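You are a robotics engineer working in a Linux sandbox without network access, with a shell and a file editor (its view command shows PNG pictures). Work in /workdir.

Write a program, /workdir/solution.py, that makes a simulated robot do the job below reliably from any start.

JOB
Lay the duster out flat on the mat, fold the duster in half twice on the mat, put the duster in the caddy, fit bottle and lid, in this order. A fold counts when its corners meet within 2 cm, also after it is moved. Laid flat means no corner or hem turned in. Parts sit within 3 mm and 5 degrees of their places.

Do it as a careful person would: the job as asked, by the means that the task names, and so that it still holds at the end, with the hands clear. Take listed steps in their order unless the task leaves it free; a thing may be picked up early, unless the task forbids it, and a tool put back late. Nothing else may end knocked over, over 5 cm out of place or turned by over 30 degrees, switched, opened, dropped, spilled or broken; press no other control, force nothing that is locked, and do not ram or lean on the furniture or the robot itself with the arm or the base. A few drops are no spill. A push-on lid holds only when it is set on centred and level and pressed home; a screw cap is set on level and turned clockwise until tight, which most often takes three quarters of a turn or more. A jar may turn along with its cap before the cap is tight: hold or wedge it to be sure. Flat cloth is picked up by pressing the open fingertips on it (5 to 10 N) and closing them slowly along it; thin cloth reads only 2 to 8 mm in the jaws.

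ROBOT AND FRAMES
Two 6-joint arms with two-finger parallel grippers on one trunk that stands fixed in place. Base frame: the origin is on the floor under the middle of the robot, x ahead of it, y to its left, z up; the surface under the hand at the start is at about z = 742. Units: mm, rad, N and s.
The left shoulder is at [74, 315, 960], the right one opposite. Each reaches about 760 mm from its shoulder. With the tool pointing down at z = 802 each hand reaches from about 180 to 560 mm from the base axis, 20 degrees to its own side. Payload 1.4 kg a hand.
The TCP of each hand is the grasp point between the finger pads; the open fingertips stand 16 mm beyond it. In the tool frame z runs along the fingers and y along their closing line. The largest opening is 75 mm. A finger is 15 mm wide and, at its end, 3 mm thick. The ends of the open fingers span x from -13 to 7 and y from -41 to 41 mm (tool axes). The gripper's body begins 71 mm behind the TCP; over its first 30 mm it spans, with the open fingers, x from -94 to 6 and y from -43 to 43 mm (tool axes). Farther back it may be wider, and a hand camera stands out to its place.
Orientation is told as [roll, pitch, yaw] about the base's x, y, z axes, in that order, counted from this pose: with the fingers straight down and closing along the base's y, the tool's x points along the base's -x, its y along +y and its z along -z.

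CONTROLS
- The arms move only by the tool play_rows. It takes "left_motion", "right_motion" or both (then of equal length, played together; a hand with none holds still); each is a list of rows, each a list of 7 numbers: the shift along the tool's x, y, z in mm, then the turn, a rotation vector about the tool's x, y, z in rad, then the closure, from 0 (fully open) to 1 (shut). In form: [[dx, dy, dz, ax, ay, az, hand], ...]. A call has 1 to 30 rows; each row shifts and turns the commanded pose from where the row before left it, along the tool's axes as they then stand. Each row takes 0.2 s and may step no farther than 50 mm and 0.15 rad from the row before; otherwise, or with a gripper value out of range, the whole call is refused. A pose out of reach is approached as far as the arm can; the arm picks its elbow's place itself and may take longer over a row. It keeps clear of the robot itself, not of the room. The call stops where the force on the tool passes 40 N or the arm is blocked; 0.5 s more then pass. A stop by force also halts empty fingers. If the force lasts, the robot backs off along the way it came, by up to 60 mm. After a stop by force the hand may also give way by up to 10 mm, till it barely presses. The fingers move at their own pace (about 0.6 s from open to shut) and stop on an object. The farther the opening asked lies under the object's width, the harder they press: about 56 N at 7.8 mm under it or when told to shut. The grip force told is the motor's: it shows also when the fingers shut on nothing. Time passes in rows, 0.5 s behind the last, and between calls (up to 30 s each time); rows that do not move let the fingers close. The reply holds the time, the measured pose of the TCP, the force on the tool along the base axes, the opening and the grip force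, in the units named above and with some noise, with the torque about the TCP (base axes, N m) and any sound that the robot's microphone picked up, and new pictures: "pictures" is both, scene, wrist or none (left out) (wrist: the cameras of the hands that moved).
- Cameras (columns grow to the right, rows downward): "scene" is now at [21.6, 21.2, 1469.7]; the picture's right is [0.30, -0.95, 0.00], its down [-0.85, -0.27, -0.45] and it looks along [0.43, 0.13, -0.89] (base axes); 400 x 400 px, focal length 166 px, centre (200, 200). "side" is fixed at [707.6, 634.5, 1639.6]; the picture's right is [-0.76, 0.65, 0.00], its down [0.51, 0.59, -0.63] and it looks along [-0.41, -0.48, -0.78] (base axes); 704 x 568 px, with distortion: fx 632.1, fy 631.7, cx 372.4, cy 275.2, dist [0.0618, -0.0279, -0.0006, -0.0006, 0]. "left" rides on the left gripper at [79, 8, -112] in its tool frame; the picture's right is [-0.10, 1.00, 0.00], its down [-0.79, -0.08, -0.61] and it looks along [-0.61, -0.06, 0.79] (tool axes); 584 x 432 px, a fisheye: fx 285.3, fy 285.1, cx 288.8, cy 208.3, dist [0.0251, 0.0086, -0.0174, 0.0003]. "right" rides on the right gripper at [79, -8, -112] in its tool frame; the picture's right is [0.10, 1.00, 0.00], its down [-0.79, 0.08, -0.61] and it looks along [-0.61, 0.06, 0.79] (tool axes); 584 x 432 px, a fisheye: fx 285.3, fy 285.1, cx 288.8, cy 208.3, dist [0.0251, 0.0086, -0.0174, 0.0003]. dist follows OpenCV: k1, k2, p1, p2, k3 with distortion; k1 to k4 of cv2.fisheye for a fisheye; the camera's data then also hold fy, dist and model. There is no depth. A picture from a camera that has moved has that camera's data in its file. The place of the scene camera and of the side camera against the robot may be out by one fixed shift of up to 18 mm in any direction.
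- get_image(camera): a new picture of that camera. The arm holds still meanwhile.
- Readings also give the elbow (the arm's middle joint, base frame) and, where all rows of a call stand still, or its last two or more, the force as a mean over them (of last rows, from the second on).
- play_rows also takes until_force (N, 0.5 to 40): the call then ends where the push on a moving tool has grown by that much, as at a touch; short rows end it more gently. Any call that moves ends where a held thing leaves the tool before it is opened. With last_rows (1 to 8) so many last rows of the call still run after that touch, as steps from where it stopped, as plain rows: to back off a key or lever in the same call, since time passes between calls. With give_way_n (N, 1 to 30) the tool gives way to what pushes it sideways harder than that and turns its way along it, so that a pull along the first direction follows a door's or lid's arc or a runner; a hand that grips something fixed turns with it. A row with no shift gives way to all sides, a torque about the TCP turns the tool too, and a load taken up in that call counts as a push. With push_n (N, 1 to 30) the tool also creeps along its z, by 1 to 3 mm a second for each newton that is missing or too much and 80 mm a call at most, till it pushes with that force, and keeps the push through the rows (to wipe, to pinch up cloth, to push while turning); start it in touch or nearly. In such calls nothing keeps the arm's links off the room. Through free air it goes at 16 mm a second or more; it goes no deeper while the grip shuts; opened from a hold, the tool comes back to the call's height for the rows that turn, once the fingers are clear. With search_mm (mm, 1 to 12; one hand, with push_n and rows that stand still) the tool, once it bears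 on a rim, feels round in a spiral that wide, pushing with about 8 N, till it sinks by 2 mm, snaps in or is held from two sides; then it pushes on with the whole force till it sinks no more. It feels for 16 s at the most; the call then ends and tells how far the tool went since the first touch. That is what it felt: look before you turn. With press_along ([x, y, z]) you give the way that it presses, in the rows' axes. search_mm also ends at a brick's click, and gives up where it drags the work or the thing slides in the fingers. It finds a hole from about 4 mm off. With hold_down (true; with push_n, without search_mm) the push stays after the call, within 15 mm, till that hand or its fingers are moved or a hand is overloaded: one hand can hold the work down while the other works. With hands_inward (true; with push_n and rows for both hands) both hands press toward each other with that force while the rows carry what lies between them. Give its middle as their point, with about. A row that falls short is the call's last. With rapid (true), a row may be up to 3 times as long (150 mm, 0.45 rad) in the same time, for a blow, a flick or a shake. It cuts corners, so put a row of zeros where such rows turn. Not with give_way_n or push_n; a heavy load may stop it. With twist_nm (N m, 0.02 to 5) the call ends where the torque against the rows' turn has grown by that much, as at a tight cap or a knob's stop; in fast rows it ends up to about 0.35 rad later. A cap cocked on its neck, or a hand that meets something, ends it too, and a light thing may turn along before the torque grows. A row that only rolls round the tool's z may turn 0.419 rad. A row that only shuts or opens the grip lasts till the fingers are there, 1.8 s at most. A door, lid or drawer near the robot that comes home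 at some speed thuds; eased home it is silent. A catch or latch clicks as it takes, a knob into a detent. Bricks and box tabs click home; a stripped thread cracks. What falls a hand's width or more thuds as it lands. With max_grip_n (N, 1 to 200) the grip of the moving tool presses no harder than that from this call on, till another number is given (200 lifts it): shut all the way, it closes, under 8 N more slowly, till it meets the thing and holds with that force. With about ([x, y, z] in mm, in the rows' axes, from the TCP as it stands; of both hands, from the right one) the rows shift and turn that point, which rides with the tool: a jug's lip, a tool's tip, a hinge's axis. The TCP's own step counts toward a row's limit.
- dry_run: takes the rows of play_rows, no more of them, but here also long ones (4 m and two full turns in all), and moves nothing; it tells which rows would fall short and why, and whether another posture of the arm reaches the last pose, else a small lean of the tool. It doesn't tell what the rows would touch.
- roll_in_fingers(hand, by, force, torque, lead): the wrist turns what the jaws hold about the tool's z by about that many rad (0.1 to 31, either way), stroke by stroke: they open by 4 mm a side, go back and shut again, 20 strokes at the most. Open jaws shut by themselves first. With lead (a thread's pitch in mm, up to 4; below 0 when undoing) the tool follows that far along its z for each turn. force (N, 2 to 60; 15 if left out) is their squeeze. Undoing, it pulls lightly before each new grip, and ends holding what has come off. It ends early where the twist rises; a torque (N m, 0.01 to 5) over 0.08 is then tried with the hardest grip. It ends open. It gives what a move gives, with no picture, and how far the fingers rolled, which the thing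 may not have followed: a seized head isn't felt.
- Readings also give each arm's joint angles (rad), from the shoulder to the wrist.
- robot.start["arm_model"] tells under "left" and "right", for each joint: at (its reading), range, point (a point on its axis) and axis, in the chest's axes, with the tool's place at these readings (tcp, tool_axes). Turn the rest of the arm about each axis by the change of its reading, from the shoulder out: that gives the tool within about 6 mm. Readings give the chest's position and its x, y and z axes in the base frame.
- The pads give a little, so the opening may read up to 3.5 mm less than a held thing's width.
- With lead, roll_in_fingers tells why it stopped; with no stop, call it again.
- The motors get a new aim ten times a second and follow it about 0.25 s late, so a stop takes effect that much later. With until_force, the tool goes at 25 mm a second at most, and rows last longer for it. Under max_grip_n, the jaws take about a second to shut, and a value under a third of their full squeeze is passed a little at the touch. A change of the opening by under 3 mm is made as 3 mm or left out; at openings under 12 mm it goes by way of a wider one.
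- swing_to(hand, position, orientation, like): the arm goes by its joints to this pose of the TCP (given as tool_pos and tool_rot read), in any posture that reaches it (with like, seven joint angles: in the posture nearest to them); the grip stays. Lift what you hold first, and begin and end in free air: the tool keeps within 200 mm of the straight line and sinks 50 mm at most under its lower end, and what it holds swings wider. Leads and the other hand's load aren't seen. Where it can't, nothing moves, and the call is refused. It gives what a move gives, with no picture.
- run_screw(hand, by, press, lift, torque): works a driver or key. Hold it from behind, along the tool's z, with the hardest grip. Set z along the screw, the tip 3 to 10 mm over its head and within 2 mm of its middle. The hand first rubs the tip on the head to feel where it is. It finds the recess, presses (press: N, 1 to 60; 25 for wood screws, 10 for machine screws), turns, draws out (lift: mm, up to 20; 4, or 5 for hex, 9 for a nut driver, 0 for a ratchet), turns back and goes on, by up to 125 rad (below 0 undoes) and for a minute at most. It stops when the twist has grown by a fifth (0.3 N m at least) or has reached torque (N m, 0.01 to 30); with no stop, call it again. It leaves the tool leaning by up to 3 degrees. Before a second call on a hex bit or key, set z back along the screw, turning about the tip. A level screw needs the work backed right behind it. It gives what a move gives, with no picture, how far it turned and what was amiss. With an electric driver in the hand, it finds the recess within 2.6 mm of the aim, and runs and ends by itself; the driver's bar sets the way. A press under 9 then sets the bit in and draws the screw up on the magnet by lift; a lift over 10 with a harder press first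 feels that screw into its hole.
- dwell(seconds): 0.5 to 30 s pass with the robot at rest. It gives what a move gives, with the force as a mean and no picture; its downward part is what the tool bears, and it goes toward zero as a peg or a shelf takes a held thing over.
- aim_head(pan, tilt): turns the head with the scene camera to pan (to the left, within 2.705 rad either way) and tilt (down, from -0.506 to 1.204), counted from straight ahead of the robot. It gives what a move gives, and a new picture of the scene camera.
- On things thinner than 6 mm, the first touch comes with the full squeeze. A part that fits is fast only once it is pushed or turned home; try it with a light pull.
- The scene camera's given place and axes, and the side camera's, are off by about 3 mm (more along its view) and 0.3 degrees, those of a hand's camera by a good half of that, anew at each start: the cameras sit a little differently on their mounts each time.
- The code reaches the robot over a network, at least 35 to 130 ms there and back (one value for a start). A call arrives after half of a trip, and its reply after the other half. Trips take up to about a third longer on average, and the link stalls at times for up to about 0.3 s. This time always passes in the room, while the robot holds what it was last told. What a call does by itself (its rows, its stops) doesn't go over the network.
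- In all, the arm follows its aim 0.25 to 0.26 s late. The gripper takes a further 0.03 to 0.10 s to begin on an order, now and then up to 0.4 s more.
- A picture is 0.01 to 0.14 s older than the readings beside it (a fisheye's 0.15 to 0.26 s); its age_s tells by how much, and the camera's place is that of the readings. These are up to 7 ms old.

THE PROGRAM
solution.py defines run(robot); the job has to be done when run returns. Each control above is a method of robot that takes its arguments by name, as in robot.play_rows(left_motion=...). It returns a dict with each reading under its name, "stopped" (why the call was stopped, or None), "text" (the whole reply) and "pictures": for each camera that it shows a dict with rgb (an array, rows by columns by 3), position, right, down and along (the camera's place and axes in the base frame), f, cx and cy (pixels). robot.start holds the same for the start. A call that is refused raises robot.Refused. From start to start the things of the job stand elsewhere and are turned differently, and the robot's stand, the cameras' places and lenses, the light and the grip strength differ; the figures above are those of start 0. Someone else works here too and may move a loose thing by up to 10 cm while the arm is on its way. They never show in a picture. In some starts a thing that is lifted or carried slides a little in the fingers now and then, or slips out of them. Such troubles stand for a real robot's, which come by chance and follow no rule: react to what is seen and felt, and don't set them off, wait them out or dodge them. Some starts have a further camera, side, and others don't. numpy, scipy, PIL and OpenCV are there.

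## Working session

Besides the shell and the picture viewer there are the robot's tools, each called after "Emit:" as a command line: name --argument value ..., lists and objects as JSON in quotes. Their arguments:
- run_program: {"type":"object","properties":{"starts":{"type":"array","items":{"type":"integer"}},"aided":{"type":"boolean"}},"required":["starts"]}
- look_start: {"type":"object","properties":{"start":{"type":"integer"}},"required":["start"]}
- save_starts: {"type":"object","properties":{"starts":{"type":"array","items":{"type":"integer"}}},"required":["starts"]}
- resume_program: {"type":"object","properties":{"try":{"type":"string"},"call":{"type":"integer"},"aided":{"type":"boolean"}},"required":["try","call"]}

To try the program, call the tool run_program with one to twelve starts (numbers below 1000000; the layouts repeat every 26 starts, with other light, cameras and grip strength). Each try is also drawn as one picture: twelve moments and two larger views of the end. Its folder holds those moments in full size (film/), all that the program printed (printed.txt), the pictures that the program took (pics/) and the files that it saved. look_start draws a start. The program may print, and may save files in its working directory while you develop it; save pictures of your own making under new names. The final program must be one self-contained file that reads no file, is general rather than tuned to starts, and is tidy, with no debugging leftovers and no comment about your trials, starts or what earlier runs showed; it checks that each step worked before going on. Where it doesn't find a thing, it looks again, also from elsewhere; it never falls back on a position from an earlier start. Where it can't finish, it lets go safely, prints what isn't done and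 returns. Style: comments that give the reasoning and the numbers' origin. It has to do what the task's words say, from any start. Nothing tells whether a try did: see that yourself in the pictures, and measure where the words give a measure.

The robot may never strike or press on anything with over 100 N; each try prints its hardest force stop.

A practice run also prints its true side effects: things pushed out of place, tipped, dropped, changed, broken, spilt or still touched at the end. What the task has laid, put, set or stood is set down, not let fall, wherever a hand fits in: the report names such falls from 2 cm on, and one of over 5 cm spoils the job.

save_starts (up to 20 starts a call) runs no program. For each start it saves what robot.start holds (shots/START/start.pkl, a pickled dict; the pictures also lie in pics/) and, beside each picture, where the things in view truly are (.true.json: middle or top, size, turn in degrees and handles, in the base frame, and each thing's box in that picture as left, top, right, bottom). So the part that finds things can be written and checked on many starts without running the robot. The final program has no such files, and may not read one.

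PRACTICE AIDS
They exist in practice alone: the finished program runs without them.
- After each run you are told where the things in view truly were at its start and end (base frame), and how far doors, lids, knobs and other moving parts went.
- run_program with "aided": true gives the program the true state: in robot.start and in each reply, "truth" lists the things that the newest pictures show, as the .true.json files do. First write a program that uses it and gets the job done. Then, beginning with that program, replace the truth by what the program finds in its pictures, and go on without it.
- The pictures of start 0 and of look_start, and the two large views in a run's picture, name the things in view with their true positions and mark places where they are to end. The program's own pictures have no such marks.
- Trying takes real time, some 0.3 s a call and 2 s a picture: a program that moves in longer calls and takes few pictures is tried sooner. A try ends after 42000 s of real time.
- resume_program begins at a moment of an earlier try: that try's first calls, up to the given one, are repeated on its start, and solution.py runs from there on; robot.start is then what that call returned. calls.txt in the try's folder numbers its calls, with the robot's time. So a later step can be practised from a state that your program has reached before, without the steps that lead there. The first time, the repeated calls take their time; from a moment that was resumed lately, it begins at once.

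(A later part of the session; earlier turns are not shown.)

```bash
cd /workdir; cat src/p03_arm.py
```

```text
# ----------------------------------------------------------------------------
# The arms: self-calibration on the mat, and moves that allow for friction
# ----------------------------------------------------------------------------

class Calibration:
    """Kalman filter for how an arm truly stands, given its readings.

    The readings are off by up to 6 degrees. Every hand picture that shows the
    mat's edges tells the camera's true pose, and so trains this model. All
    places in the program are thereby counted from the mat.

    Unknowns, as (mean, spread), from fits of this model to the arms:"""

    PRIOR = np.array(
        [(0, .015), (0, .02), (0, .02), (0, .05), (0, .05), (0, .06)]              # joint offsets, rad
        + [(.42, .15), (.08, .05), (.05, .05), (.07, .1), (.15, .1), (.12, .1)]    # twist per rad of lag
        + [(0, 1e-6), (.0008, .0005), (0, .0015), (.007, .004), (.008, .01), (.004, .01)]  # sag per N m
        + [(0, 1.5), (0, 1.5), (0, 4), (0, .003), (0, .003), (0, .003)]            # tool shift and turn
        + [(6, 14), (0, 14), (0, 5), (0, .008), (-.015, .008)])                    # base shift and lean
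    UNMODELLED = np.diag(np.square([0.8, 0.8, 0.6, 0.002, 0.002, 0.002]))          # what such fits leave

    def __init__(self, hand):
        self.hand = hand
        self.mean = self.PRIOR[:, 0].copy()
        self.cov = np.diag(self.PRIOR[:, 1] ** 2)

    def pose(self, q, lag):
        """The true TCP and tool axes, and how they change with the unknowns."""
        p, rot, points, axes = forward(self.hand, q)
        # Rough masses (kg) of the links and the hand; only the trend with posture matters.
        masses = [(1, points[1:3].mean(0), 1.2), (2, points[2:4].mean(0), 1.0),
                  (4, points[4], 0.85), (5, p - rot @ (30, 0, 95), 0.8)]
        load = 9.81e-3 * sum(m * (np.arange(6) <= link) * cross2(c - points, axes) for link, c, m in masses)
        m = self.mean
        p, rot, points, axes = forward(self.hand, q + m[:6] + m[6:12] * lag + m[12:18] * load)
        joints = np.vstack([np.cross(axes, p - points).T, axes.T])
        arm, lean = p + rot @ m[18:21] - points[0], turn([m[27], m[28], 0])
        base = np.vstack([np.c_[np.eye(3), np.cross(np.eye(3)[:2], arm).T], np.c_[np.zeros((3, 3)), np.eye(3)[:, :2]]])
        slope = np.hstack([joints, joints * lag, joints * load, np.kron(np.eye(2), rot), base])
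        return points[0] + m[24:27] + lean @ arm, lean @ rot @ turn(m[21:24]), slope

    def joints_for(self, p, rot):
        """The readings at which the tool truly has this pose. At an end stop it gives up 1 degree rather than 1 mm."""
        q, weights = np.clip(inverse(self.hand, p, rot)[0], JOINT_MIN, JOINT_MAX), np.repeat((1, 57), 3)
        for _ in range(6):
            true_p, true_rot, slope = self.pose(q, np.zeros(6))
            error = weights * np.r_[p - true_p, turn_vector(rot @ true_rot.T)]
            bounds = np.maximum(JOINT_MIN - q, -0.3), np.minimum(JOINT_MAX - q, 0.3)
            step = lsq_linear(weights[:, None] * slope[:, :6], error, bounds, method="bvls").x
            q = q + step
            if norm(step) < 0.002:
                break
        return q

    def correct(self, view, read, q, lag, mat):
        """Gives the view its true place, and the tool's as view.tool; learns from the mat's edges, if given."""
        p, rot, slope = self.pose(q, lag)
        offset, mount = read[1].T @ (view.p - read[0]), read[1].T @ view.rot
        rays = []
        if mat is not None:
            rays = view.rays(mat_border(view))
            rays = rays[np.abs(mat.outside(border_misfit(mat, MAT_Z, rays, p + rot @ offset, rot @ mount)[1])) < 90]
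        spread = slope @ self.cov @ slope.T + self.UNMODELLED
        whiten = np.linalg.cholesky(np.linalg.inv(spread)).T
        x, view.support = np.zeros(6), 0

        def misfit(x):
            tool = turn(x[3:]) @ rot
            return view.focal[0] * border_misfit(mat, MAT_Z, rays, p + x[:3] + tool @ offset, tool @ mount)[0]

        def slope_at(x):
            steps = np.diag([0.1] * 3 + [0.0003] * 3)
            return np.array([(misfit(x + s) - misfit(x - s)) / (2 * s.sum()) for s in steps]).T

        if len(rays) >= 30:
            # Neighbouring border points err together, so each counts as if good to 1 px only.
            first = np.clip(view.focal[0] * np.sqrt(np.trace(spread[3:, 3:])) + 2, 3, 25)
            for width in np.repeat(np.geomspace(first, 0.7, 5), 3):
                r, grad = misfit(x), slope_at(x)
                # What hides the mat gives false edges inside it, never outside.
                weight = 1 / (1 + (r / width / np.where(r > 0, 1 + width / 8, 1)) ** 2) ** 2 / max(width / 2, 1) ** 2
                info = grad.T @ (weight[:, None] * grad)
                pull = grad.T @ (weight * (grad @ x - r))
                x = np.linalg.solve(info + whiten.T @ whiten, pull)
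            r = misfit(x)
            support = int(np.sum(np.abs(r) < 0.8))
            if support >= max(25, 0.4 * len(r)) and np.mean(r > 2.5) < 0.08 and norm(whiten @ x) < 7:
                view.support = support
                gain = self.cov @ slope.T @ whiten.T @ whiten
                self.mean += gain @ x
                self.cov -= gain @ (spread - np.linalg.inv(info + whiten.T @ whiten)) @ gain.T
            else:
                x = np.zeros(6)
        view.tool = p + x[:3], turn(x[3:]) @ rot
        view.p, view.rot = view.tool[0] + view.tool[1] @ offset, view.tool[1] @ mount
        view.surprise = x


class Arm:
    # Friction leaves each joint about this far short of its command (readings against commands).
    FRICTION = np.array([0.005, 0.018, 0.016, 0.011, 0.010, 0.009])
    STIFFNESS = np.array([80.0, 80.0, 80.0, 10.0, 10.0, 10.0])   # N m / rad; agrees with the force readings

    def __init__(self, hand, reply):
        self.hand = hand
        self.calibration = Calibration(hand)
        self.closure = 0.0
        self.grip = None    # how it pinches the duster, while it does
        self.in_step = True     # whether the commanded pose is known exactly
        self.take(reply)
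        self.anchor()

    def take(self, reply):
        rot = Rotation.from_euler("xyz", reply[self.hand + "_tool_rot"]).as_matrix() @ FINGERS_DOWN
        self.read = np.array(reply[self.hand + "_tool_pos"], float), rot
        self.q = inverse(self.hand, *self.read)[0]
        self.width, self.joints = reply[self.hand + "_width"], list(reply[self.hand + "_joint angles"])
        self.squeeze = reply[self.hand + "_finger_force"]
        self.force = np.array(reply.get(self.hand + "_mean force", reply[self.hand + "_force"]), float)

    def anchor(self):
        """Takes the present readings for the commanded pose."""
        self.sent, self.aim, self.lead = self.read, self.q.copy(), np.zeros(6)
        self.goal = self.pose()
        self.stance = stance_of(*self.goal)

    def lag(self):
        return np.clip(self.q - inverse(self.hand, *self.sent)[0], -0.04, 0.04)

    def pose(self):
        return self.calibration.pose(self.q, self.lag())[:2]

    def tips(self):
        p, rot = self.pose()
        return p + rot @ (-3, 0, TIP)

    def command(self, q):
        """Joint command that brings the arm to q: it leads by the friction, the way each joint goes."""
        step = q - self.aim
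        moving = np.abs(step) > 0.0015
        self.lead = np.where(moving, np.sign(step) * self.FRICTION, self.lead)
        self.aim = np.where(moving, q, self.aim)
        return np.clip(q + self.lead, JOINT_MIN - 0.03, JOINT_MAX + 0.03)

    def pushing(self, pose, force, point=(-3, 0, TIP)):
        """Joint command for a pose in which a point of the tool bears on something: it bends the soft joints just so far."""
        self.goal, q = pose, self.calibration.joints_for(*pose)
        p, rot, points, axes = forward(self.hand, q)
        return self.command(q + np.cross(axes, p + rot @ point - points) @ force / 1000 / self.STIFFNESS)

    def row_to(self, q, closure):
        p, rot = forward(self.hand, q)[:2]
        row = [*(self.sent[1].T @ (p - self.sent[0])), *turn_vector(self.sent[1].T @ rot), closure]
        self.sent = p, rot
        return [float(v) for v in row]


def rest_stance(hand):
    """Up and out to the side, out of the other hand's way and of the head's view."""
    return Stance((280, 400 * SIDE[hand], 965), 0, 0.15)


def raised(hand, p, rot):
    """This pose moved up over everything on the table, and inward where the reach asks for it."""
    inward = -at(along(bearing(hand, p)), 0)
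    for back in range(0, 120, 15):
        higher = at(p, max(p[2], 915)) + back * inward
        if reaches(hand, higher, rot, spare=5, margin=0):
            return higher, rot
    return p, rot


def rows_needed(hand, q0, q1):
    """A row may go 50 mm and 0.15 rad at most; the fastest eighth of the move sets the pace.

    Shoulder and elbow lift the arm's weight, and fall behind if asked for more than 0.1 rad a row."""
    poses = [forward(hand, q)[:2] for q in np.linspace(q0, q1, 9)]
    pace = max(max(norm(p1 - p0) / 46, norm(turn_vector(rot0.T @ rot1)) / 0.138)
               for (p0, rot0), (p1, rot1) in zip(poses, poses[1:]))
    return max(1, int(np.ceil(8 * pace)), int(np.ceil((np.abs(q1 - q0) / (.14, .1, .1, .16, .16, .16)).max())))


def off_body(hand, q):
    """These joint angles; or, where the robot would stop short of its own body, those of that pose a little further ahead."""
    for _ in range(8):
        lacking = 2 - body_gap(hand, q)
        if lacking <= 0:
            break
        p, rot = forward(hand, q)[:2]
        q = np.clip(inverse(hand, p + (lacking + 1, 0, 0), rot)[0], JOINT_MIN - 0.03, JOINT_MAX + 0.03)
    return q


def straight(starts, legs):
    """The hands' stances at each row on straight lines; each leg is ({hand: stance}, mm to a row)."""
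    for goals, step in legs:
        # The yaw is counted from the arm's bearing, so it never passes the last joint's end stops.
        ends = {hand: [np.r_[s.tips, wrap(s.yaw - bearing(hand, s.tips)), s.pitch, s.roll] for s in (starts[hand], goal)]
                for hand, goal in goals.items()}
        count = int(np.ceil(max(max(norm((b - a)[:3]) / step, norm((b - a)[3:]) / 0.12, 1) for a, b in ends.values())))
        for share in np.arange(1, count + 1) / count:
            between = {hand: a + share * (b - a) for hand, (a, b) in ends.items()}
            yield {hand: Stance(x[:3], x[3] + bearing(hand, x), *x[4:]) for hand, x in between.items()}
        starts = goals


class Rig:
    """Both arms and the cameras. Poses given to it are true ones: (TCP, tool axes)."""

    def __init__(self, robot):
        self.robot = robot
        self.arms = {hand: Arm(hand, robot.start) for hand in SIDE}
        self.mat = self.caddy = None
        self.floor = None   # the part of the mat that is clear of other things
        self.room = {}      # boxes to keep out of, by name, as (footprint, top)
        self.chance = np.random.default_rng(0)      # so that no second look is from just the same place

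    def take(self, reply):
        for arm in self.arms.values():
            arm.take(reply)
        return reply

    def angles(self, hand):
        return inverse(hand, *self.arms[hand].goal)[0]

    def room_gap(self, hand, q):
        """How clear one arm is of the table, the boxes and the robot's body."""
        shape = balls(hand, q)
        gaps = [body_gap(hand, q), (shape[1:, 2] - shape[1:, 3]).min() - MAT_Z]
        for square, top in self.room.values():
            gaps.append((np.hypot(square.distance(shape), np.maximum(shape[:, 2] - top, 0)) - shape[:, 3]).min())
        return min(gaps)

    def arms_gap(self, angles):
        """How clear the arms are of each other with these hands at these joint angles, and the other as it stands.

        The robot refuses a row by its own readings, so those must be clear too; 12 mm are for the commands' lead."""
        angles = {hand: angles[hand] if hand in angles else self.angles(hand) for hand in SIDE}
        least = gap(*(balls(hand, q) for hand, q in angles.items()))
        if least < 60:
            errors = {hand: arm.calibration.mean for hand, arm in self.arms.items()}
            least = min(least + 6, gap(*(balls(hand, q - errors[hand][:6]) - np.r_[errors[hand][24:27], 0]
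                                         for hand, q in angles.items())))
        return least - 12

    def clearance(self, angles):
        return min(self.arms_gap(angles), *(self.room_gap(hand, q) for hand, q in angles.items()))

    def stance_gap(self, *steps):
        """The least clearance in mm over these {hand: stance}."""
        return min(self.clearance(angles_of(poses_of(stances))) for stances in steps)

    def kept_apart(self, stances):
        """Where the arms would meet, these hands lean away from each other until they don't."""
        left, right = (stances.get(hand, arm.stance).tips for hand, arm in self.arms.items())
        inward, best = unit(unit((right - left)[:2]) + (0, -1)), (-np.inf, stances)
        for lean in np.arange(0, 0.9, 0.04):
            leant = {hand: stance.swung(SIDE[hand] * lean * inward) for hand, stance in stances.items()}
            best = max(best, (self.arms_gap(angles_of(poses_of(leant))), leant), key=lambda b: b[0])
            if best[0] >= 0:
                break
        return best[1]

    def play(self, commands, still=0, **options):
        """Plays joint commands, given for each hand as a list of (angles, closure)."""
        commands = {hand: [(off_body(hand, q), closure) for q, closure in rows] for hand, rows in commands.items()}
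        steps = {hand: [] for hand in commands}
        last = {hand: inverse(hand, *self.arms[hand].sent)[0] for hand in commands}
        for step in zip(*commands.values()):
            parts = 1 if options.get("rapid") else max(rows_needed(hand, last[hand], q) for hand, (q, _) in zip(commands, step))
            for hand, (q, closure) in zip(commands, step):
                steps[hand] += [(between, closure) for between in np.linspace(last[hand], q, parts + 1)[1:]]
                last[hand], self.arms[hand].closure = q, closure
        for hand in commands:
            steps[hand] += [(last[hand], self.arms[hand].closure)] * still
        count = max(map(len, steps.values()))
        for first in range(0, count, 30):
            before = {hand: self.arms[hand].sent for hand in commands}
            rows = {hand + "_motion": [self.arms[hand].row_to(*step) for step in steps[hand][first:first + 30]]
                    for hand in commands}
            try:
                reply = self.take(self.robot.play_rows(**rows, **options))
            except self.robot.Refused as refusal:
                for hand, sent in before.items():
                    self.arms[hand].anchor()
                    self.arms[hand].sent = sent
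                raise Knocked(str(refusal))
            # A row that falls short ends the call as well, but is told under a name of its own.
            stopped = reply["stopped"] or next((str(reply[name]) for name in reply if "out of reach" in name), None)
            if not stopped:
                continue
            say('SHORT', [reply[n] for n in reply if 'out of reach' in n], 'gap', self.arms_gap({h: a.q + a.calibration.mean[:6] for h, a in self.arms.items()}), [np.round(a.q, 3).tolist() for a in self.arms.values()]) #DEV
            for arm in self.arms.values():     # after a stop the robot commands the pose that it measures
                arm.sent, arm.in_step = arm.read if arm.hand in commands else arm.sent, False
            # Cloth that shifts between closing jaws stops a call too; the caller checks its grip. A near miss does no harm either.
            row, short = re.search(r"row (\d+)", stopped), re.search(r"short by ([\d.]+) mm and ([\d.]+) rad", stopped)
            near_miss = not reply["stopped"] and short and float(short[1]) <= 20 and float(short[2]) <= 0.11
            if not near_miss and ("left the tool" not in stopped or any(self.arms[hand].grip is None for hand in commands)):
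                for hand in commands:
                    self.arms[hand].anchor()
                raise Knocked(stopped)
            done = first + (int(row[1]) if row else 30)
            if done < count or not near_miss:
                self.play({hand: steps[hand][min(done, count - 1):] for hand in commands}, **options)
            return

    def fall_into_step(self, hand):
        """Rows only shift the commanded pose. After a call was cut short, this tells the robot the pose itself."""
        arm = self.arms[hand]
        angles = Rotation.from_matrix(arm.sent[1] @ FINGERS_DOWN).as_euler("xyz")
        try:
            before = arm.read[0] #DEV
            self.take(self.robot.swing_to(hand=hand, position=arm.sent[0].tolist(), orientation=angles.tolist(), like=arm.joints))
            say('INSTEP', hand, arm.read[0] - before) #DEV
            arm.in_step = True
        except self.robot.Refused as refusal:
            print("swing_to:", refusal)

    def follow(self, path, still=0, **options):
        """Goes by the joints through a list of {hand: pose}, a row or more to each."""
        commands = {}
        for hand, goal in path[-1].items():
            arm = self.arms[hand]
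            commands[hand] = [(arm.command(arm.calibration.joints_for(*poses[hand])), arm.closure) for poses in path]
            arm.goal = goal
        self.play(commands, still, **options)

    def parted(self, poses):
        """Poses a little way off, to which these hands get with the arms drawing apart from the start."""
        start = angles_of(poses)

        def moved(hand, outward, up):
            q = inverse(hand, poses[hand][0] + up * UP, poses[hand][1])[0]
            return q - (outward, 0, 0, 0, 0, 0)

        def merit(end):
            steps = [{hand: start[hand] + share * (q - start[hand]) for hand, q in end.items()} for share in (0.1, 0.4, 1)]
            room = min(0, *(self.room_gap(hand, q) for step in steps for hand, q in step.items()))
            return np.dot([self.arms_gap(step) for step in steps], (6, 1, 0.3)) + 8 * room

        ways = [[moved(hand, outward, up) for outward in (0, 0.2) for up in (0, 40) if up or not outward or p[2] > 790]
                for hand, (p, _) in poses.items()]
        best = max((dict(zip(poses, ends)) for ends in product(*ways)), key=merit)
        return {hand: forward(hand, q)[:2] for hand, q in best.items()}

    def swing(self, goals, still=0):
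        """By the joints to these poses or stances, round about if the straight way is not clear."""
        poses = {hand: goal.pose(hand) if isinstance(goal, Stance) else goal for hand, goal in goals.items()}
        now, first = {hand: self.arms[hand].goal for hand in goals}, []

        def aside(where):
            return {hand: stance_of(*pose).moved((0, 55 * SIDE[hand], 45)).pose(hand) for hand, pose in where.items()}

        def least_gap(route):
            stops = [np.array([*angles_of(stop).values()]) for stop in [now] + route + [poses]]
            return min(self.clearance(dict(zip(poses, q))) for a, b in zip(stops, stops[1:]) for q in np.linspace(a, b, 12))

        if self.arms_gap({}) < -5:  # from so near, the robot lets the arms only part
            now = self.parted(now)
            first = [now]
        rest = {hand: rest_stance(hand).pose(hand) for hand in goals}
        risen, above = ({hand: raised(hand, *where[hand]) for hand in goals} for where in (now, poses))
        routes = [[], [above], [risen], [risen, above], [aside(poses)], [aside(now)], [aside(now), aside(poses)],
                  [risen, aside(above), aside(poses)], [aside(now), aside(risen), aside(above), aside(poses)]]
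        routes += [[risen, {**risen, hand: above[hand]}, above] for hand in goals]
        routes += [[aside(risen), rest, {**rest, hand: aside(above)[hand]}, aside(above)] for hand in goals]
        enough = min(5, *(self.clearance(angles_of(end)) - 3 for end in (now, poses)))
        route = next((route for route in routes if least_gap(route) >= enough), None)
        if route is None:
            route = max(routes, key=least_gap)
            say('tight swing', least_gap(route), enough) #DEV
            if least_gap(route) < min(enough - 5, -18):   # more than the balls and boxes have to spare
                raise Failed("no clear way for the arm")
        for hand, goal in goals.items():
            self.arms[hand].stance = goal if isinstance(goal, Stance) else stance_of(*goal)
        self.follow(first + route + [poses], still)
        for hand in goals:
            if not self.arms[hand].in_step:
                self.fall_into_step(hand)
                self.follow([{hand: poses[hand]}], still)

    def line(self, *legs, still=0, **options):
        """Straight from stance to stance; each leg is ({hand: stance}, mm to a row)."""
        steps = [self.kept_apart(stances) for stances in straight({hand: arm.stance for hand, arm in self.arms.items()}, legs)]
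        for hand, stance in steps[-1].items():
            self.arms[hand].stance = stance
        self.follow([poses_of(stances) for stances in steps], still, **options)

    def shifted(self, hands, shift):
        return {hand: self.arms[hand].stance.moved(shift) for hand in hands}

    def press(self, hands, force, still=1):
        """Leans the fingertips on what is under them."""
        self.play({hand: [(self.arms[hand].pushing(self.arms[hand].goal, -share * force * UP), self.arms[hand].closure)
                          for share in (0.5, 1)] for hand in hands}, still)

    def rub(self, shifts, widths, force, rows, still=1):
        """Slides the hands by these shifts with a downward force, while the jaws go to these openings."""
        commands = {}
        for hand, shift in shifts.items():
            arm = self.arms[hand]
            closures = np.linspace(arm.closure, 1 - widths[hand] / OPENING, rows + 1)[1:]
            # Small steps under 12 mm would go by way of a wider opening, so that part is one step.
            closures[:-1] = np.minimum(closures[:-1], 0.8)
            start, step, commands[hand] = arm.stance, arm.grip.step * (closures[-1] > 0.9), []
            for row, closure in enumerate(closures, 1):
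                arm.stance = start.moved(shift * row / rows)
                if step:
                    arm.stance.roll = np.arcsin(step / max(OPENING * (1 - closure), 10 + 1.5 * abs(step)))
                # A row that only works the jaws may last 1.8 s; with a hair of roll it lasts 0.2 s.
                hair = (0, 0, 0, 0, 0, 0.002 * ((rows - row) % 2))
                commands[hand].append((arm.pushing(arm.stance.pose(hand), -force * UP) + hair, float(closure)))
        self.play(commands, still)

    def slide(self, legs, force, friction, exact=False):
        """Drags the fingertips along with a downward force; each leg is a shift for each hand.

        The soft wrists would trail by 2 cm, so the commands also allow for this share of the force as friction.
        With `exact`, the readings tell how far they have got, and they go on until they are there."""
        arms = {hand: self.arms[hand] for hand in legs[0]}
        ends = {hand: arm.tips()[:2] + sum(leg[hand] for leg in legs) for hand, arm in arms.items()}
        ways = [{hand: unit(shift) for hand, shift in leg.items()} for leg in legs]
        for _ in range(4 if exact else 1):
            commands = {hand: [] for hand in arms}
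            for shifts, way in zip(legs, ways):
                rows = max(int(np.ceil(max(map(norm, shifts.values())) / 7)), 1)
                for hand, arm in arms.items():
                    for _ in range(rows):
                        arm.stance = arm.stance.moved(at(shifts[hand] / rows, 0))
                        commands[hand].append((arm.pushing(arm.stance.pose(hand), force * at(friction * way[hand], -1)), arm.closure))
            self.play(commands, still=1)
            legs, ways = [{hand: ends[hand] - arm.tips()[:2] for hand, arm in arms.items()}], ways[-1:]
            say('slid', *[x for hand, arm in arms.items() for x in (hand, 'lacking', legs[0][hand], 'z', float(arm.tips()[2]), 'F', arm.force)]) #DEV
            if max(legs[0][hand] @ ways[0][hand] for hand in arms) < 2:
                break
        self.stay(arms)

    def stay(self, hands):
        """Dragged fingertips are to stay where they have got to; else they would go on as the force lets up."""
        for arm in (self.arms[hand] for hand in hands):
            arm.stance = Stance(at(arm.tips(), arm.stance.tips[2]), arm.stance.yaw, arm.stance.pitch, arm.stance.roll)

    def settle(self, hands, within=2.0, tries=3):
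        """Takes out what friction has left between each hand and its goal."""
        for _ in range(tries):
            commands = {}
            for hand in hands:
                arm = self.arms[hand]
                p, rot = arm.pose()
                if norm(p - arm.goal[0]) + 100 * norm(turn_vector(rot @ arm.goal[1].T)) <= within + 0.5:
                    continue
                error = arm.calibration.joints_for(*arm.goal) - arm.calibration.joints_for(p, rot)
                lead, way = inverse(hand, *arm.sent)[0] - arm.q, np.sign(error)
                # A joint that is pushed the right way already needs the rest of the way on top;
                # one that must turn back needs its friction the other way as well.
                moving = np.abs(error) > np.array([1, 1, 1, 2, 2, 4]) * 0.001
                arm.lead = np.where(moving, way * np.maximum(way * lead, 0.85 * Arm.FRICTION), lead)
                arm.aim = arm.q + error * moving
                commands[hand] = [(arm.aim + arm.lead, arm.closure)]
            if not commands:
                return
            self.play(commands, still=1)

    def grip(self, widths, still=0, **options):
        """Moves the jaws to these openings; the row lasts until they are there."""
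        self.play({hand: [(inverse(hand, *self.arms[hand].sent)[0], 1 - width / OPENING)]
                   for hand, width in widths.items()}, still, **options)

    def look(self, hand, learn=True):
        """A picture from a hand at rest, with its true place. learn=False leaves the calibration alone."""
        arm = self.arms[hand]
        for _ in range(4):
            view = View(self.robot.get_image(camera=hand)["pictures"][hand])
            # A picture is older than its given place, so it is of use only if the arm had come to rest.
            if norm(view.p - arm.read[0] - arm.read[1] @ hand_camera(hand)[0]) < 2.5:
                break
            say('stale', norm(view.p - arm.read[0] - arm.read[1] @ hand_camera(hand)[0])) #DEV
            self.take(self.robot.dwell(seconds=0.5))
        arm.calibration.correct(view, arm.read, arm.q, arm.lag(), self.mat if learn else None)
        rows, cols = view.rgb.shape[:2]
        covered = behind_gripper(np.stack(np.meshgrid(np.arange(cols), np.arange(rows)), -1), arm.width).astype(np.uint8)
        for *centre, radius in balls(OTHER[hand], self.angles(OTHER[hand])):
            size = view.focal[0] * (radius + 15) / max(norm(centre - view.p), 100)
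            cv2.circle(covered, tuple(int(x) for x in view.project(centre)[0]), int(size), 1, -1)
        view.covered = covered > 0
        return view
```

```bash
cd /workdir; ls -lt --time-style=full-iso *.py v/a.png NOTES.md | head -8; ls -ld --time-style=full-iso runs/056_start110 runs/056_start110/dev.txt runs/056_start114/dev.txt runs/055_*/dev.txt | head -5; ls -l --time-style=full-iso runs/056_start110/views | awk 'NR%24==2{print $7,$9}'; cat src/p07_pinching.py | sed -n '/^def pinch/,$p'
```

```text
-rw-r--r-- 1 agent agent 1906894 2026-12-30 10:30:21.565581474 +0000 v/a.png
-rw-r--r-- 1 agent agent    1242 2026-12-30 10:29:16.494660204 +0000 t126.py
-rw-r--r-- 1 agent agent    3661 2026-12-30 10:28:19.167635694 +0000 t125.py
-rw-r--r-- 1 agent agent    1005 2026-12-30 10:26:34.229591684 +0000 t124.py
-rw-r--r-- 1 agent agent     912 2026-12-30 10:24:36.721596961 +0000 t123.py
-rw-r--r-- 1 agent agent    1660 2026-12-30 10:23:54.501598857 +0000 t122.py
-rw-r--r-- 1 agent agent     845 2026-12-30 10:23:29.476544928 +0000 t121.py
-rw-r--r-- 1 agent agent     964 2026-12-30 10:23:03.529601146 +0000 t120.py
-rw-r--r-- 1 agent agent  1699 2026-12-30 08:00:04.265986431 +0000 runs/055_start64/dev.txt
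drwxr-xr-x 5 agent agent  4096 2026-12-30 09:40:49.189714960 +0000 runs/056_start110
-rw-r--r-- 1 agent agent 22095 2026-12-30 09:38:10.757722075 +0000 runs/056_start110/dev.txt
-rw-r--r-- 1 agent agent 15259 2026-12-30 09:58:49.974164212 +0000 runs/056_start114/dev.txt
08:09:57.691091848 000.pkl
08:22:03.671216081 012.pkl
08:54:29.241320113 024.pkl
09:10:55.415285169 036.pkl
09:25:02.503058292 048.pkl
09:35:10.103780942 060.pkl
def pinch(rig, grips, force=PRESS, lift=30):
    """Pinches up the duster with {hand: grip}, and tells which hands got hold of it.

    Someone may have moved it while the arm was on its way, so each hand looks again from close by."""
    for hand, grip in grips.items():
        rig.arms[hand].closure, rig.arms[hand].grip = 1 - grip.bite / OPENING, grip
    rig.swing({hand: grip.approach() for hand, grip in grips.items()}, still=3)
    shifts = {hand: find_again(rig.look(hand), grip.spot) if grip.spot else np.zeros(3) for hand, grip in grips.items()}
    if any(shift is None for shift in shifts.values()):
        raise Failed("the duster is no longer where it was")

    def over(height):
        return {hand: grip.over(height).moved(shifts[hand]) for hand, grip in grips.items()}

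    rig.line((over(40), 25), (over(12), 14), still=1)
    rig.settle(grips, tries=1)
    rig.line((over(2), 10))
    rig.press(grips, force)
    dev_pinch(rig, grips, shifts) #DEV
    rig.rub({hand: grip.shift(grip.stance) for hand, grip in grips.items()}, dict.fromkeys(grips, 0.0), force, 6, still=2)
    rig.line((rig.shifted(grips, 10 * UP), 8), (rig.shifted(grips, lift * UP), 15))
    say('lifted', [rig.arms[h].width for h in grips]) #DEV
    missed = [hand for hand in grips if hand not in holding(rig)]
    if missed:  # a mere wisp of cloth must not be dragged off
        rig.grip(dict.fromkeys(missed, 30))
    return [hand for hand in grips if hand not in missed]


def take_hold(rig, grips):
    """Pinches; a hand that misses tries the other ways of pinching its spot."""
    pinch(rig, grips)
    for hand, grip in grips.items():
        for style in range(1, len(PINCHES)):
            if hand in holding(rig):
                break
            # Like the first in yaw, as the way on was planned with that.
            choices = [g for g in spot_grips(rig, hand, grip.spot, style) if grips_gap(rig, {hand: g}) > 0]
            if choices:
                pinch(rig, {hand: min(choices, key=lambda g: g.cost + abs(wrap(g.stance.yaw - grip.stance.yaw)))})
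    return holding(rig)


def let_go(rig, hands, wider=22):
    """Opens on the mat as the pinch closed, and further, which smooths its ridge out again; then rises."""
    arms = {hand: rig.arms[hand] for hand in hands}
    widths = {hand: min(arm.grip.bite + wider, OPENING) for hand, arm in arms.items()}
    rig.press(hands, 2.5)
    rig.rub({hand: -arm.grip.shift(arm.stance) * widths[hand] / arm.grip.bite for hand, arm in arms.items()}, widths, 2.5, 7)
    rise(rig, hands)


def rise(rig, hands):
    for hand in hands:
        rig.arms[hand].grip = None
    rig.line((rig.shifted(hands, 20 * UP), 10), (rig.shifted(hands, 100 * UP), 40))


class Stroke:
    """A shut fingertip's way on the duster: it presses at `start`, drags by each of `legs`, and hops on by each of `dabs`."""

    def __init__(self, start, legs, dabs=()):
        self.start, self.legs, self.dabs = start, legs, dabs

    def stages(self, stance):
        high = [stance.moved(height * UP) for height in (60, 12)]
        return high + [stance.moved(at(shift, 0)) for shift in np.cumsum([(0, 0), *self.legs, *self.dabs], axis=0)]


def plan_strokes(rig, hands, strokes):
    """Which of these hands makes which stroke, as {hand: (stance, stroke)}; None if they can't."""
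    best = np.inf, None
    for order in permutations(hands, len(strokes)):
        tasks = dict(zip(order, strokes))
        found = [stances_at(rig, hand, stroke.start, bearing(hand, stroke.start) + np.array([0, 1.3, -1.3]))[:4]
                 for hand, stroke in tasks.items()]
        for choice in product(*found):
            starts = rig.kept_apart({hand: stance for hand, (_, stance) in zip(order, choice)})
            cost = sum(cost + norm(starts[hand].pointing() - stance.pointing()) for hand, (cost, stance) in zip(order, choice))
            steps = [dict(zip(order, stage)) for stage in zip(*(tasks[hand].stages(starts[hand]) for hand in order))]
            if cost < best[0] and rig.stance_gap(*steps) > -3:
                best = cost, {hand: (starts[hand], tasks[hand]) for hand in order}
    return best[1]


def touch_down(rig, stances, force):
    """Shut fingertips come down to these stances, and press."""
    for hand in stances:
        rig.arms[hand].closure = 1.0
    rig.swing({hand: stance.moved(60 * UP) for hand, stance in stances.items()})
    rig.line(({hand: stance.moved(12 * UP) for hand, stance in stances.items()}, 20), still=1)
    rig.settle(stances, tries=1)
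    rig.line((stances, 10))
    rig.press(stances, force)


def make_strokes(rig, plan, force, friction, exact=False):
    touch_down(rig, {hand: stance for hand, (stance, _) in plan.items()}, force)
    say('pressed', *[x for hand in plan for x in (hand, 'err', rig.arms[hand].tips() - plan[hand][1].start, 'F', rig.arms[hand].force)]) #DEV
    rig.slide([dict(zip(plan, shifts)) for shifts in zip(*(stroke.legs for _, stroke in plan.values()))], force, friction, exact)
    for shifts in zip(*(stroke.dabs for _, stroke in plan.values())):
        ends = {hand: rig.arms[hand].stance.moved(at(shift, 0)) for hand, shift in zip(plan, shifts)}
        rig.line((rig.shifted(plan, 8 * UP), 5), ({hand: end.moved(7 * UP) for hand, end in ends.items()}, 7), (ends, 8))
        rig.press(plan, force, still=0)
    rise(rig, plan)


class TwoHands:
    """Both hands on the duster, to be moved and turned as one."""

    MOST = 1.8      # a hand's yaw from its bearing

    def __init__(self, stances):
        self.stances = stances
        left, right = stances["left"].tips, stances["right"].tips
        self.width, self.middle, self.line = norm(left - right), (left + right)[:2] / 2, heading(left - right)

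    def yaw(self, hand, place, twist):
        """The hand's yaw, counted from its bearing, when it has turned along with the duster."""
        stance = self.stances[hand]
        home = bearing(hand, stance.tips)
        return wrap(stance.yaw - home) + twist + home - bearing(hand, place)

    def over(self, middle, height, twist, width):
        places = {hand: middle + side * along(self.line + twist) * width / 2 for hand, side in SIDE.items()}
        return {hand: Stance(at(place, MAT_Z + height), bearing(hand, place) + np.clip(self.yaw(hand, place, twist), -self.MOST, self.MOST))
                for hand, place in places.items()}


def set_down(rig):
    """Lowers whatever the hands still hold of the duster, well inside the mat's edges, and lets go."""
    hands = holding(rig)
    if hands:
        middle = np.mean([rig.arms[hand].stance.tips for hand in hands], axis=0)
        shift = at(rig.floor.nearest(middle, 130) - middle[:2], 0)
        # From over the caddy it must first clear the rim, hanging at full length.
        up = max(1020 - middle[2], 0) * UP if rig.floor.outside(middle) > 20 else 0 * UP
        rig.line((rig.shifted(hands, up), 30), (rig.shifted(hands, up + shift), 30),
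                 ({hand: s.raised_to(MAT_Z + 8) for hand, s in rig.shifted(hands, shift).items()}, 20))
        let_go(rig, hands, 0)


def retreat(rig):
    """After a knock or a failed step: lets go, and gets both hands up and away."""
    for attempt in range(4):
        try:
            if attempt < 2:
                set_down(rig)
            # Empty jaws stay as they are: near the robot's body they may have no room to open.
            gripping = [hand for hand, arm in rig.arms.items() if arm.width > HELD or arm.grip]
            if gripping:
                rig.grip(dict.fromkeys(gripping, 55), still=2, max_grip_n=200)
            for arm in rig.arms.values():
                arm.grip = None
            low = [hand for hand, arm in rig.arms.items() if arm.stance.tips[2] < 850]
            if low and (attempt % 2 or rig.arms_gap({}) > -5):
                rig.follow([{hand: backed(rig.arms[hand].goal, distance) for hand in low} for distance in (25, 70)])
            park(rig, SIDE)
            return
        except Failed as failure:
            print("while backing off:", failure)
            say('FAILED retreat', failure) #DEV
```

```bash
cd /workdir; cat t124.py ld.py | head -80; sed -n 1,40p src/p01_geometry.py
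```

```text
from t99 import *
from t101 import enhanced
import pickle
def allcloses(pat):
    for d in sorted(glob.glob('runs/05[0-9]_start*')):
        run,s=d[5:8],d.split('start')[1]
        for l in open(d+'/dev.txt'):
            m=re.search(r'CLOSE (\S+) (\d+)',l)
            if m and re.search(pat,m[1]):
                v=load(run,s,int(m[2])); D=norm(v.C.mean(0)-v.p); v.el=np.degrees(np.arcsin(min((v.p[2]-746)/D,1))); v.D=D
                v.name='%s %s'%(s,m[2]); v.kind=m[1]; v.gap=max(norm(a-b) for a in v.C for b in v.C); v.run=run; v.s=s; v.i=int(m[2]); yield v
if __name__=='__main__':
    V=[v for v in allcloses(sys.argv[1]) if v.el>60]
    V.sort(key=lambda v:v.gap); ims=[];labs=[]
    for v in V[int(sys.argv[2]):int(sys.argv[3])]:
        c=v.C.mean(0)[:2]; cen=np.array(v.truth['duster']['centre'])[:2]+v.off[:2]; c=c+0.3*(cen-c)
        ims.append(enhanced(v,c,60,0.4,748)); labs.append('%s gap %.0f el %.0f D %.0f'%(v.name,v.gap,v.el,v.D))
    print(len(V)); mont(ims,6,'v/a.png',1.0,labs)
import pickle,glob,cv2,numpy as np
from lib import *
from mont import mont
def load(run,s,i):
    d=glob.glob(f'runs/{run}_start{s}')[0]
    if i<0: i+=len(glob.glob(d+'/views/*.png'))
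    im=cv2.imread(f'{d}/views/{i:03d}.png')
    if im is None: return None
    dd,label,tr,calls,mat=pickle.load(open(f'{d}/views/{i:03d}.pkl','rb'))
    v=object.__new__(View); v.__dict__.update(dd); v.rgb=im[:,:,::-1].copy()
    v.smooth=cv2.GaussianBlur(v.rgb.astype(np.float32),(0,0),0.7); v.share=v.smooth/(v.smooth.sum(2,keepdims=True)+20)
    if hasattr(v,'covered'): v.covered=np.unpackbits(v.covered).reshape(v.rgb.shape[:2])>0
    v.label=label; v.mat=Square(mat['centre'],mat['yaw'],mat['half']) if mat else None; v.truth={}
    for t in tr or []: v.truth[t['name']+('T' if 'top' in t else '')]=t
    if 'matT' in v.truth and mat:
        v.off=at(v.mat.centre-np.array(v.truth['matT']['top'][:2]),0); v.C=np.array(v.truth['duster']['own_corners'])+v.off
    return v
def ortho(v,c,half=200,res=1.0,z=744):
    g=np.arange(half,-half,-res); X,Y=np.meshgrid(c[0]+g,c[1]+g,indexing='ij')
    uv=v.project(np.c_[X.ravel(),Y.ravel(),np.full(X.size,z)]).reshape(*X.shape,2).astype(np.float32)
    return cv2.remap(v.rgb[:,:,::-1].copy(),uv[...,0],uv[...,1],cv2.INTER_CUBIC), lambda p:(int(round((c[1]+half-p[1])/res)),int(round((c[0]+half-p[0])/res)))
def shown(v,half=200,res=1.0,c=None):
    im,px=ortho(v,np.array(v.truth['duster']['centre'])[:2]+v.off[:2] if c is None else c,half,res)
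    im=cv2.convertScaleAbs(im,alpha=min(2.5,200/np.percentile(im[...,2],97)))
    if hasattr(v,'C'):
      for k,p in enumerate(v.C):
        q=v.on_plane(v.project(p),744)[0]; cv2.circle(im,px(q),int(7/res),(0,0,255) if p[2]<752 else (255,0,255),1)
    return im,px
def cover(v):
    if not hasattr(v,'covered'):
        uv=np.stack(np.meshgrid(np.arange(584),np.arange(432)),-1); v.covered=behind_gripper(uv,v.width)
    return v
import re
from itertools import permutations, product

import cv2
import numpy as np
from scipy import ndimage
from scipy.optimize import least_squares, lsq_linear
from scipy.spatial.transform import Rotation

# ----------------------------------------------------------------------------
# Geometry and kinematics (mm, rad)
# ----------------------------------------------------------------------------

MAT_Z = 742.0       # top of the mat, from the task
TABLE_Z = 740.0     # the mat is 2 mm thick
MAT_HALF = 210.0    # the mat is 420 mm square
TIP = 16.0          # the fingertips stand this far beyond the TCP
OPENING = 75.0
UP = np.array([0.0, 0.0, 1.0])
FINGERS_DOWN = np.diag([-1.0, 1.0, -1.0])   # tool axes at roll = pitch = yaw = 0
SIDE = {"left": 1, "right": -1}
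OTHER = {"left": "right", "right": "left"}

# Joint ranges of robot.start["arm_model"] (its third joint is locked and left
# out), less a margin for the friction lead that is added to every command.
JOINT_MIN = np.array([-2.50, -1.45, 0.60, -1.49, 0.10, -2.025])   # the elbow is straight at 0.24
JOINT_MAX = np.array([2.50, 2.00, 2.95, 1.49, 3.04, 2.025])
SPARE, MARGIN = 14.0, 0.07      # of reach and of each joint's range, as the true arm differs by some mm and degrees


class Failed(Exception):
    """A step cannot be finished; the text says why."""


class Knocked(Failed):
    """The robot stopped a move because the arm met something or lost its load."""


def turn(vector):
    return cv2.Rodrigues(np.array(vector, float))[0]
```

```bash
cd /workdir; for d in runs/056_start* runs/054_start* ; do echo $d $(date -r $d/views/000.pkl +%T) $(date -r $d/dev.txt +%T) $(date -r $d +%T) $(tail -1 $d/dev.txt | cut -c1-30); done; cat src/p10_parts_work.py | sed -n '/^def fit_part/,$p'; grep -n "def locate_caddy" -A22 src/p0*.py src/p10*.py | cut -d- -f3- | head -40
```

```text
runs/056_start110 08:09:57 09:38:10 09:40:49 [361 745s] TIME UP
runs/056_start111 08:10:02 09:15:07 09:15:39 [257 494s] TIME UP
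runs/056_start112 08:10:44 09:42:32 09:43:12 [356 742s] TIME UP
runs/056_start113 08:09:59 09:22:15 09:22:49 [322 638s] TIME UP
runs/056_start114 08:10:34 09:58:49 09:59:36 [326 742s] TIME UP
runs/056_start115 08:10:02 09:51:46 09:52:51 [355 742s] TIME UP
runs/056_start116 08:10:01 09:35:01 09:35:42 [351 743s] TIME UP
runs/056_start117 08:10:34 09:44:04 09:44:43 [348 740s] TIME UP
runs/056_start118 08:10:36 09:39:28 09:40:08 [353 733s] TIME UP
runs/056_start119 08:10:32 09:39:02 09:39:38 [364 736s] TIME UP
runs/056_start120 08:10:44 09:42:53 09:43:33 [347 741s] TIME UP
runs/056_start121 08:09:57 09:46:00 09:46:52 [350 744s] TIME UP
runs/054_start64 07:53:12 07:55:28 07:55:43 [20 252s] flat? flaw [10.3 6.
def fit_part(rig, part):
    """Only the left hand reaches the part and only the right one the caddy, so it goes by way of the mat."""
    before = np.full(3, np.inf)
    for _ in range(14):
        transfer = None
        try:
            pose = locate(rig, part)
            unmoved, before = norm(pose[0] - before) < 5, pose[0]
            if stands(*pose) and Transfer(rig, "right", part, pose, part.seat(rig.caddy)).grasp is not None:
                locate_caddy(rig)
                transfer = Transfer(rig, "right", part, pose, part.seat(rig.caddy))
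            if transfer is None or transfer.grasp is None:
                transfer = staging(rig, part, pose)
                transfer.pick(unmoved)
                transfer.set_down(*transfer.target)
            else:
                transfer.pick(unmoved)
                if transfer.fit():
                    return
        except Failed as failure:
            print("while fitting the %s: %s" % (part.name, failure))
            say('FAILED', failure) #DEV
            if transfer is not None and transfer.hold is not None:
                put_back(transfer)
            retreat(rig)
    raise Failed("the %s is not fitted" % part.name)


def put_back(transfer):
    try:
        transfer.set_down(*transfer.source)
    except Failed as failure:
        print("while putting the %s back: %s" % (transfer.part.name, failure))
src/p10_parts_work.py:164:def locate_caddy(rig):
    """First where it was last seen, then anywhere on the table."""
    known = rig.caddy
    places = [Square(known.centre, 0, 130)] * 2 if known else []
    note_caddy(rig, search(rig, "caddy", lambda view, place: find_caddy(view, place, known), places + table_places(rig, -1)))


def locate(rig, part):
    """The part's pose: first where it was last seen or let go of, then anywhere on the table."""
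    last = rig.room.get(part.name)
    places = [Square(last[0].centre, 0, part.radius + more) for more in (50, 130)] if last else []
    side = 1 if last is None or last[0].centre[1] > 0 else -1
    p, rot = search(rig, part.name, lambda view, _: part.find(view, rig.mat), places + table_places(rig, side))
    if stands(p, rot):
        p[2] = MAT_Z if rig.mat.outside(p) < 0 else TABLE_Z
    rig.room.update(part.boxes(p, rot))
    return p, rot


def stands(p, rot):
    return p[2] < MAT_Z + 6 and rot[2, 2] > 0.99
```

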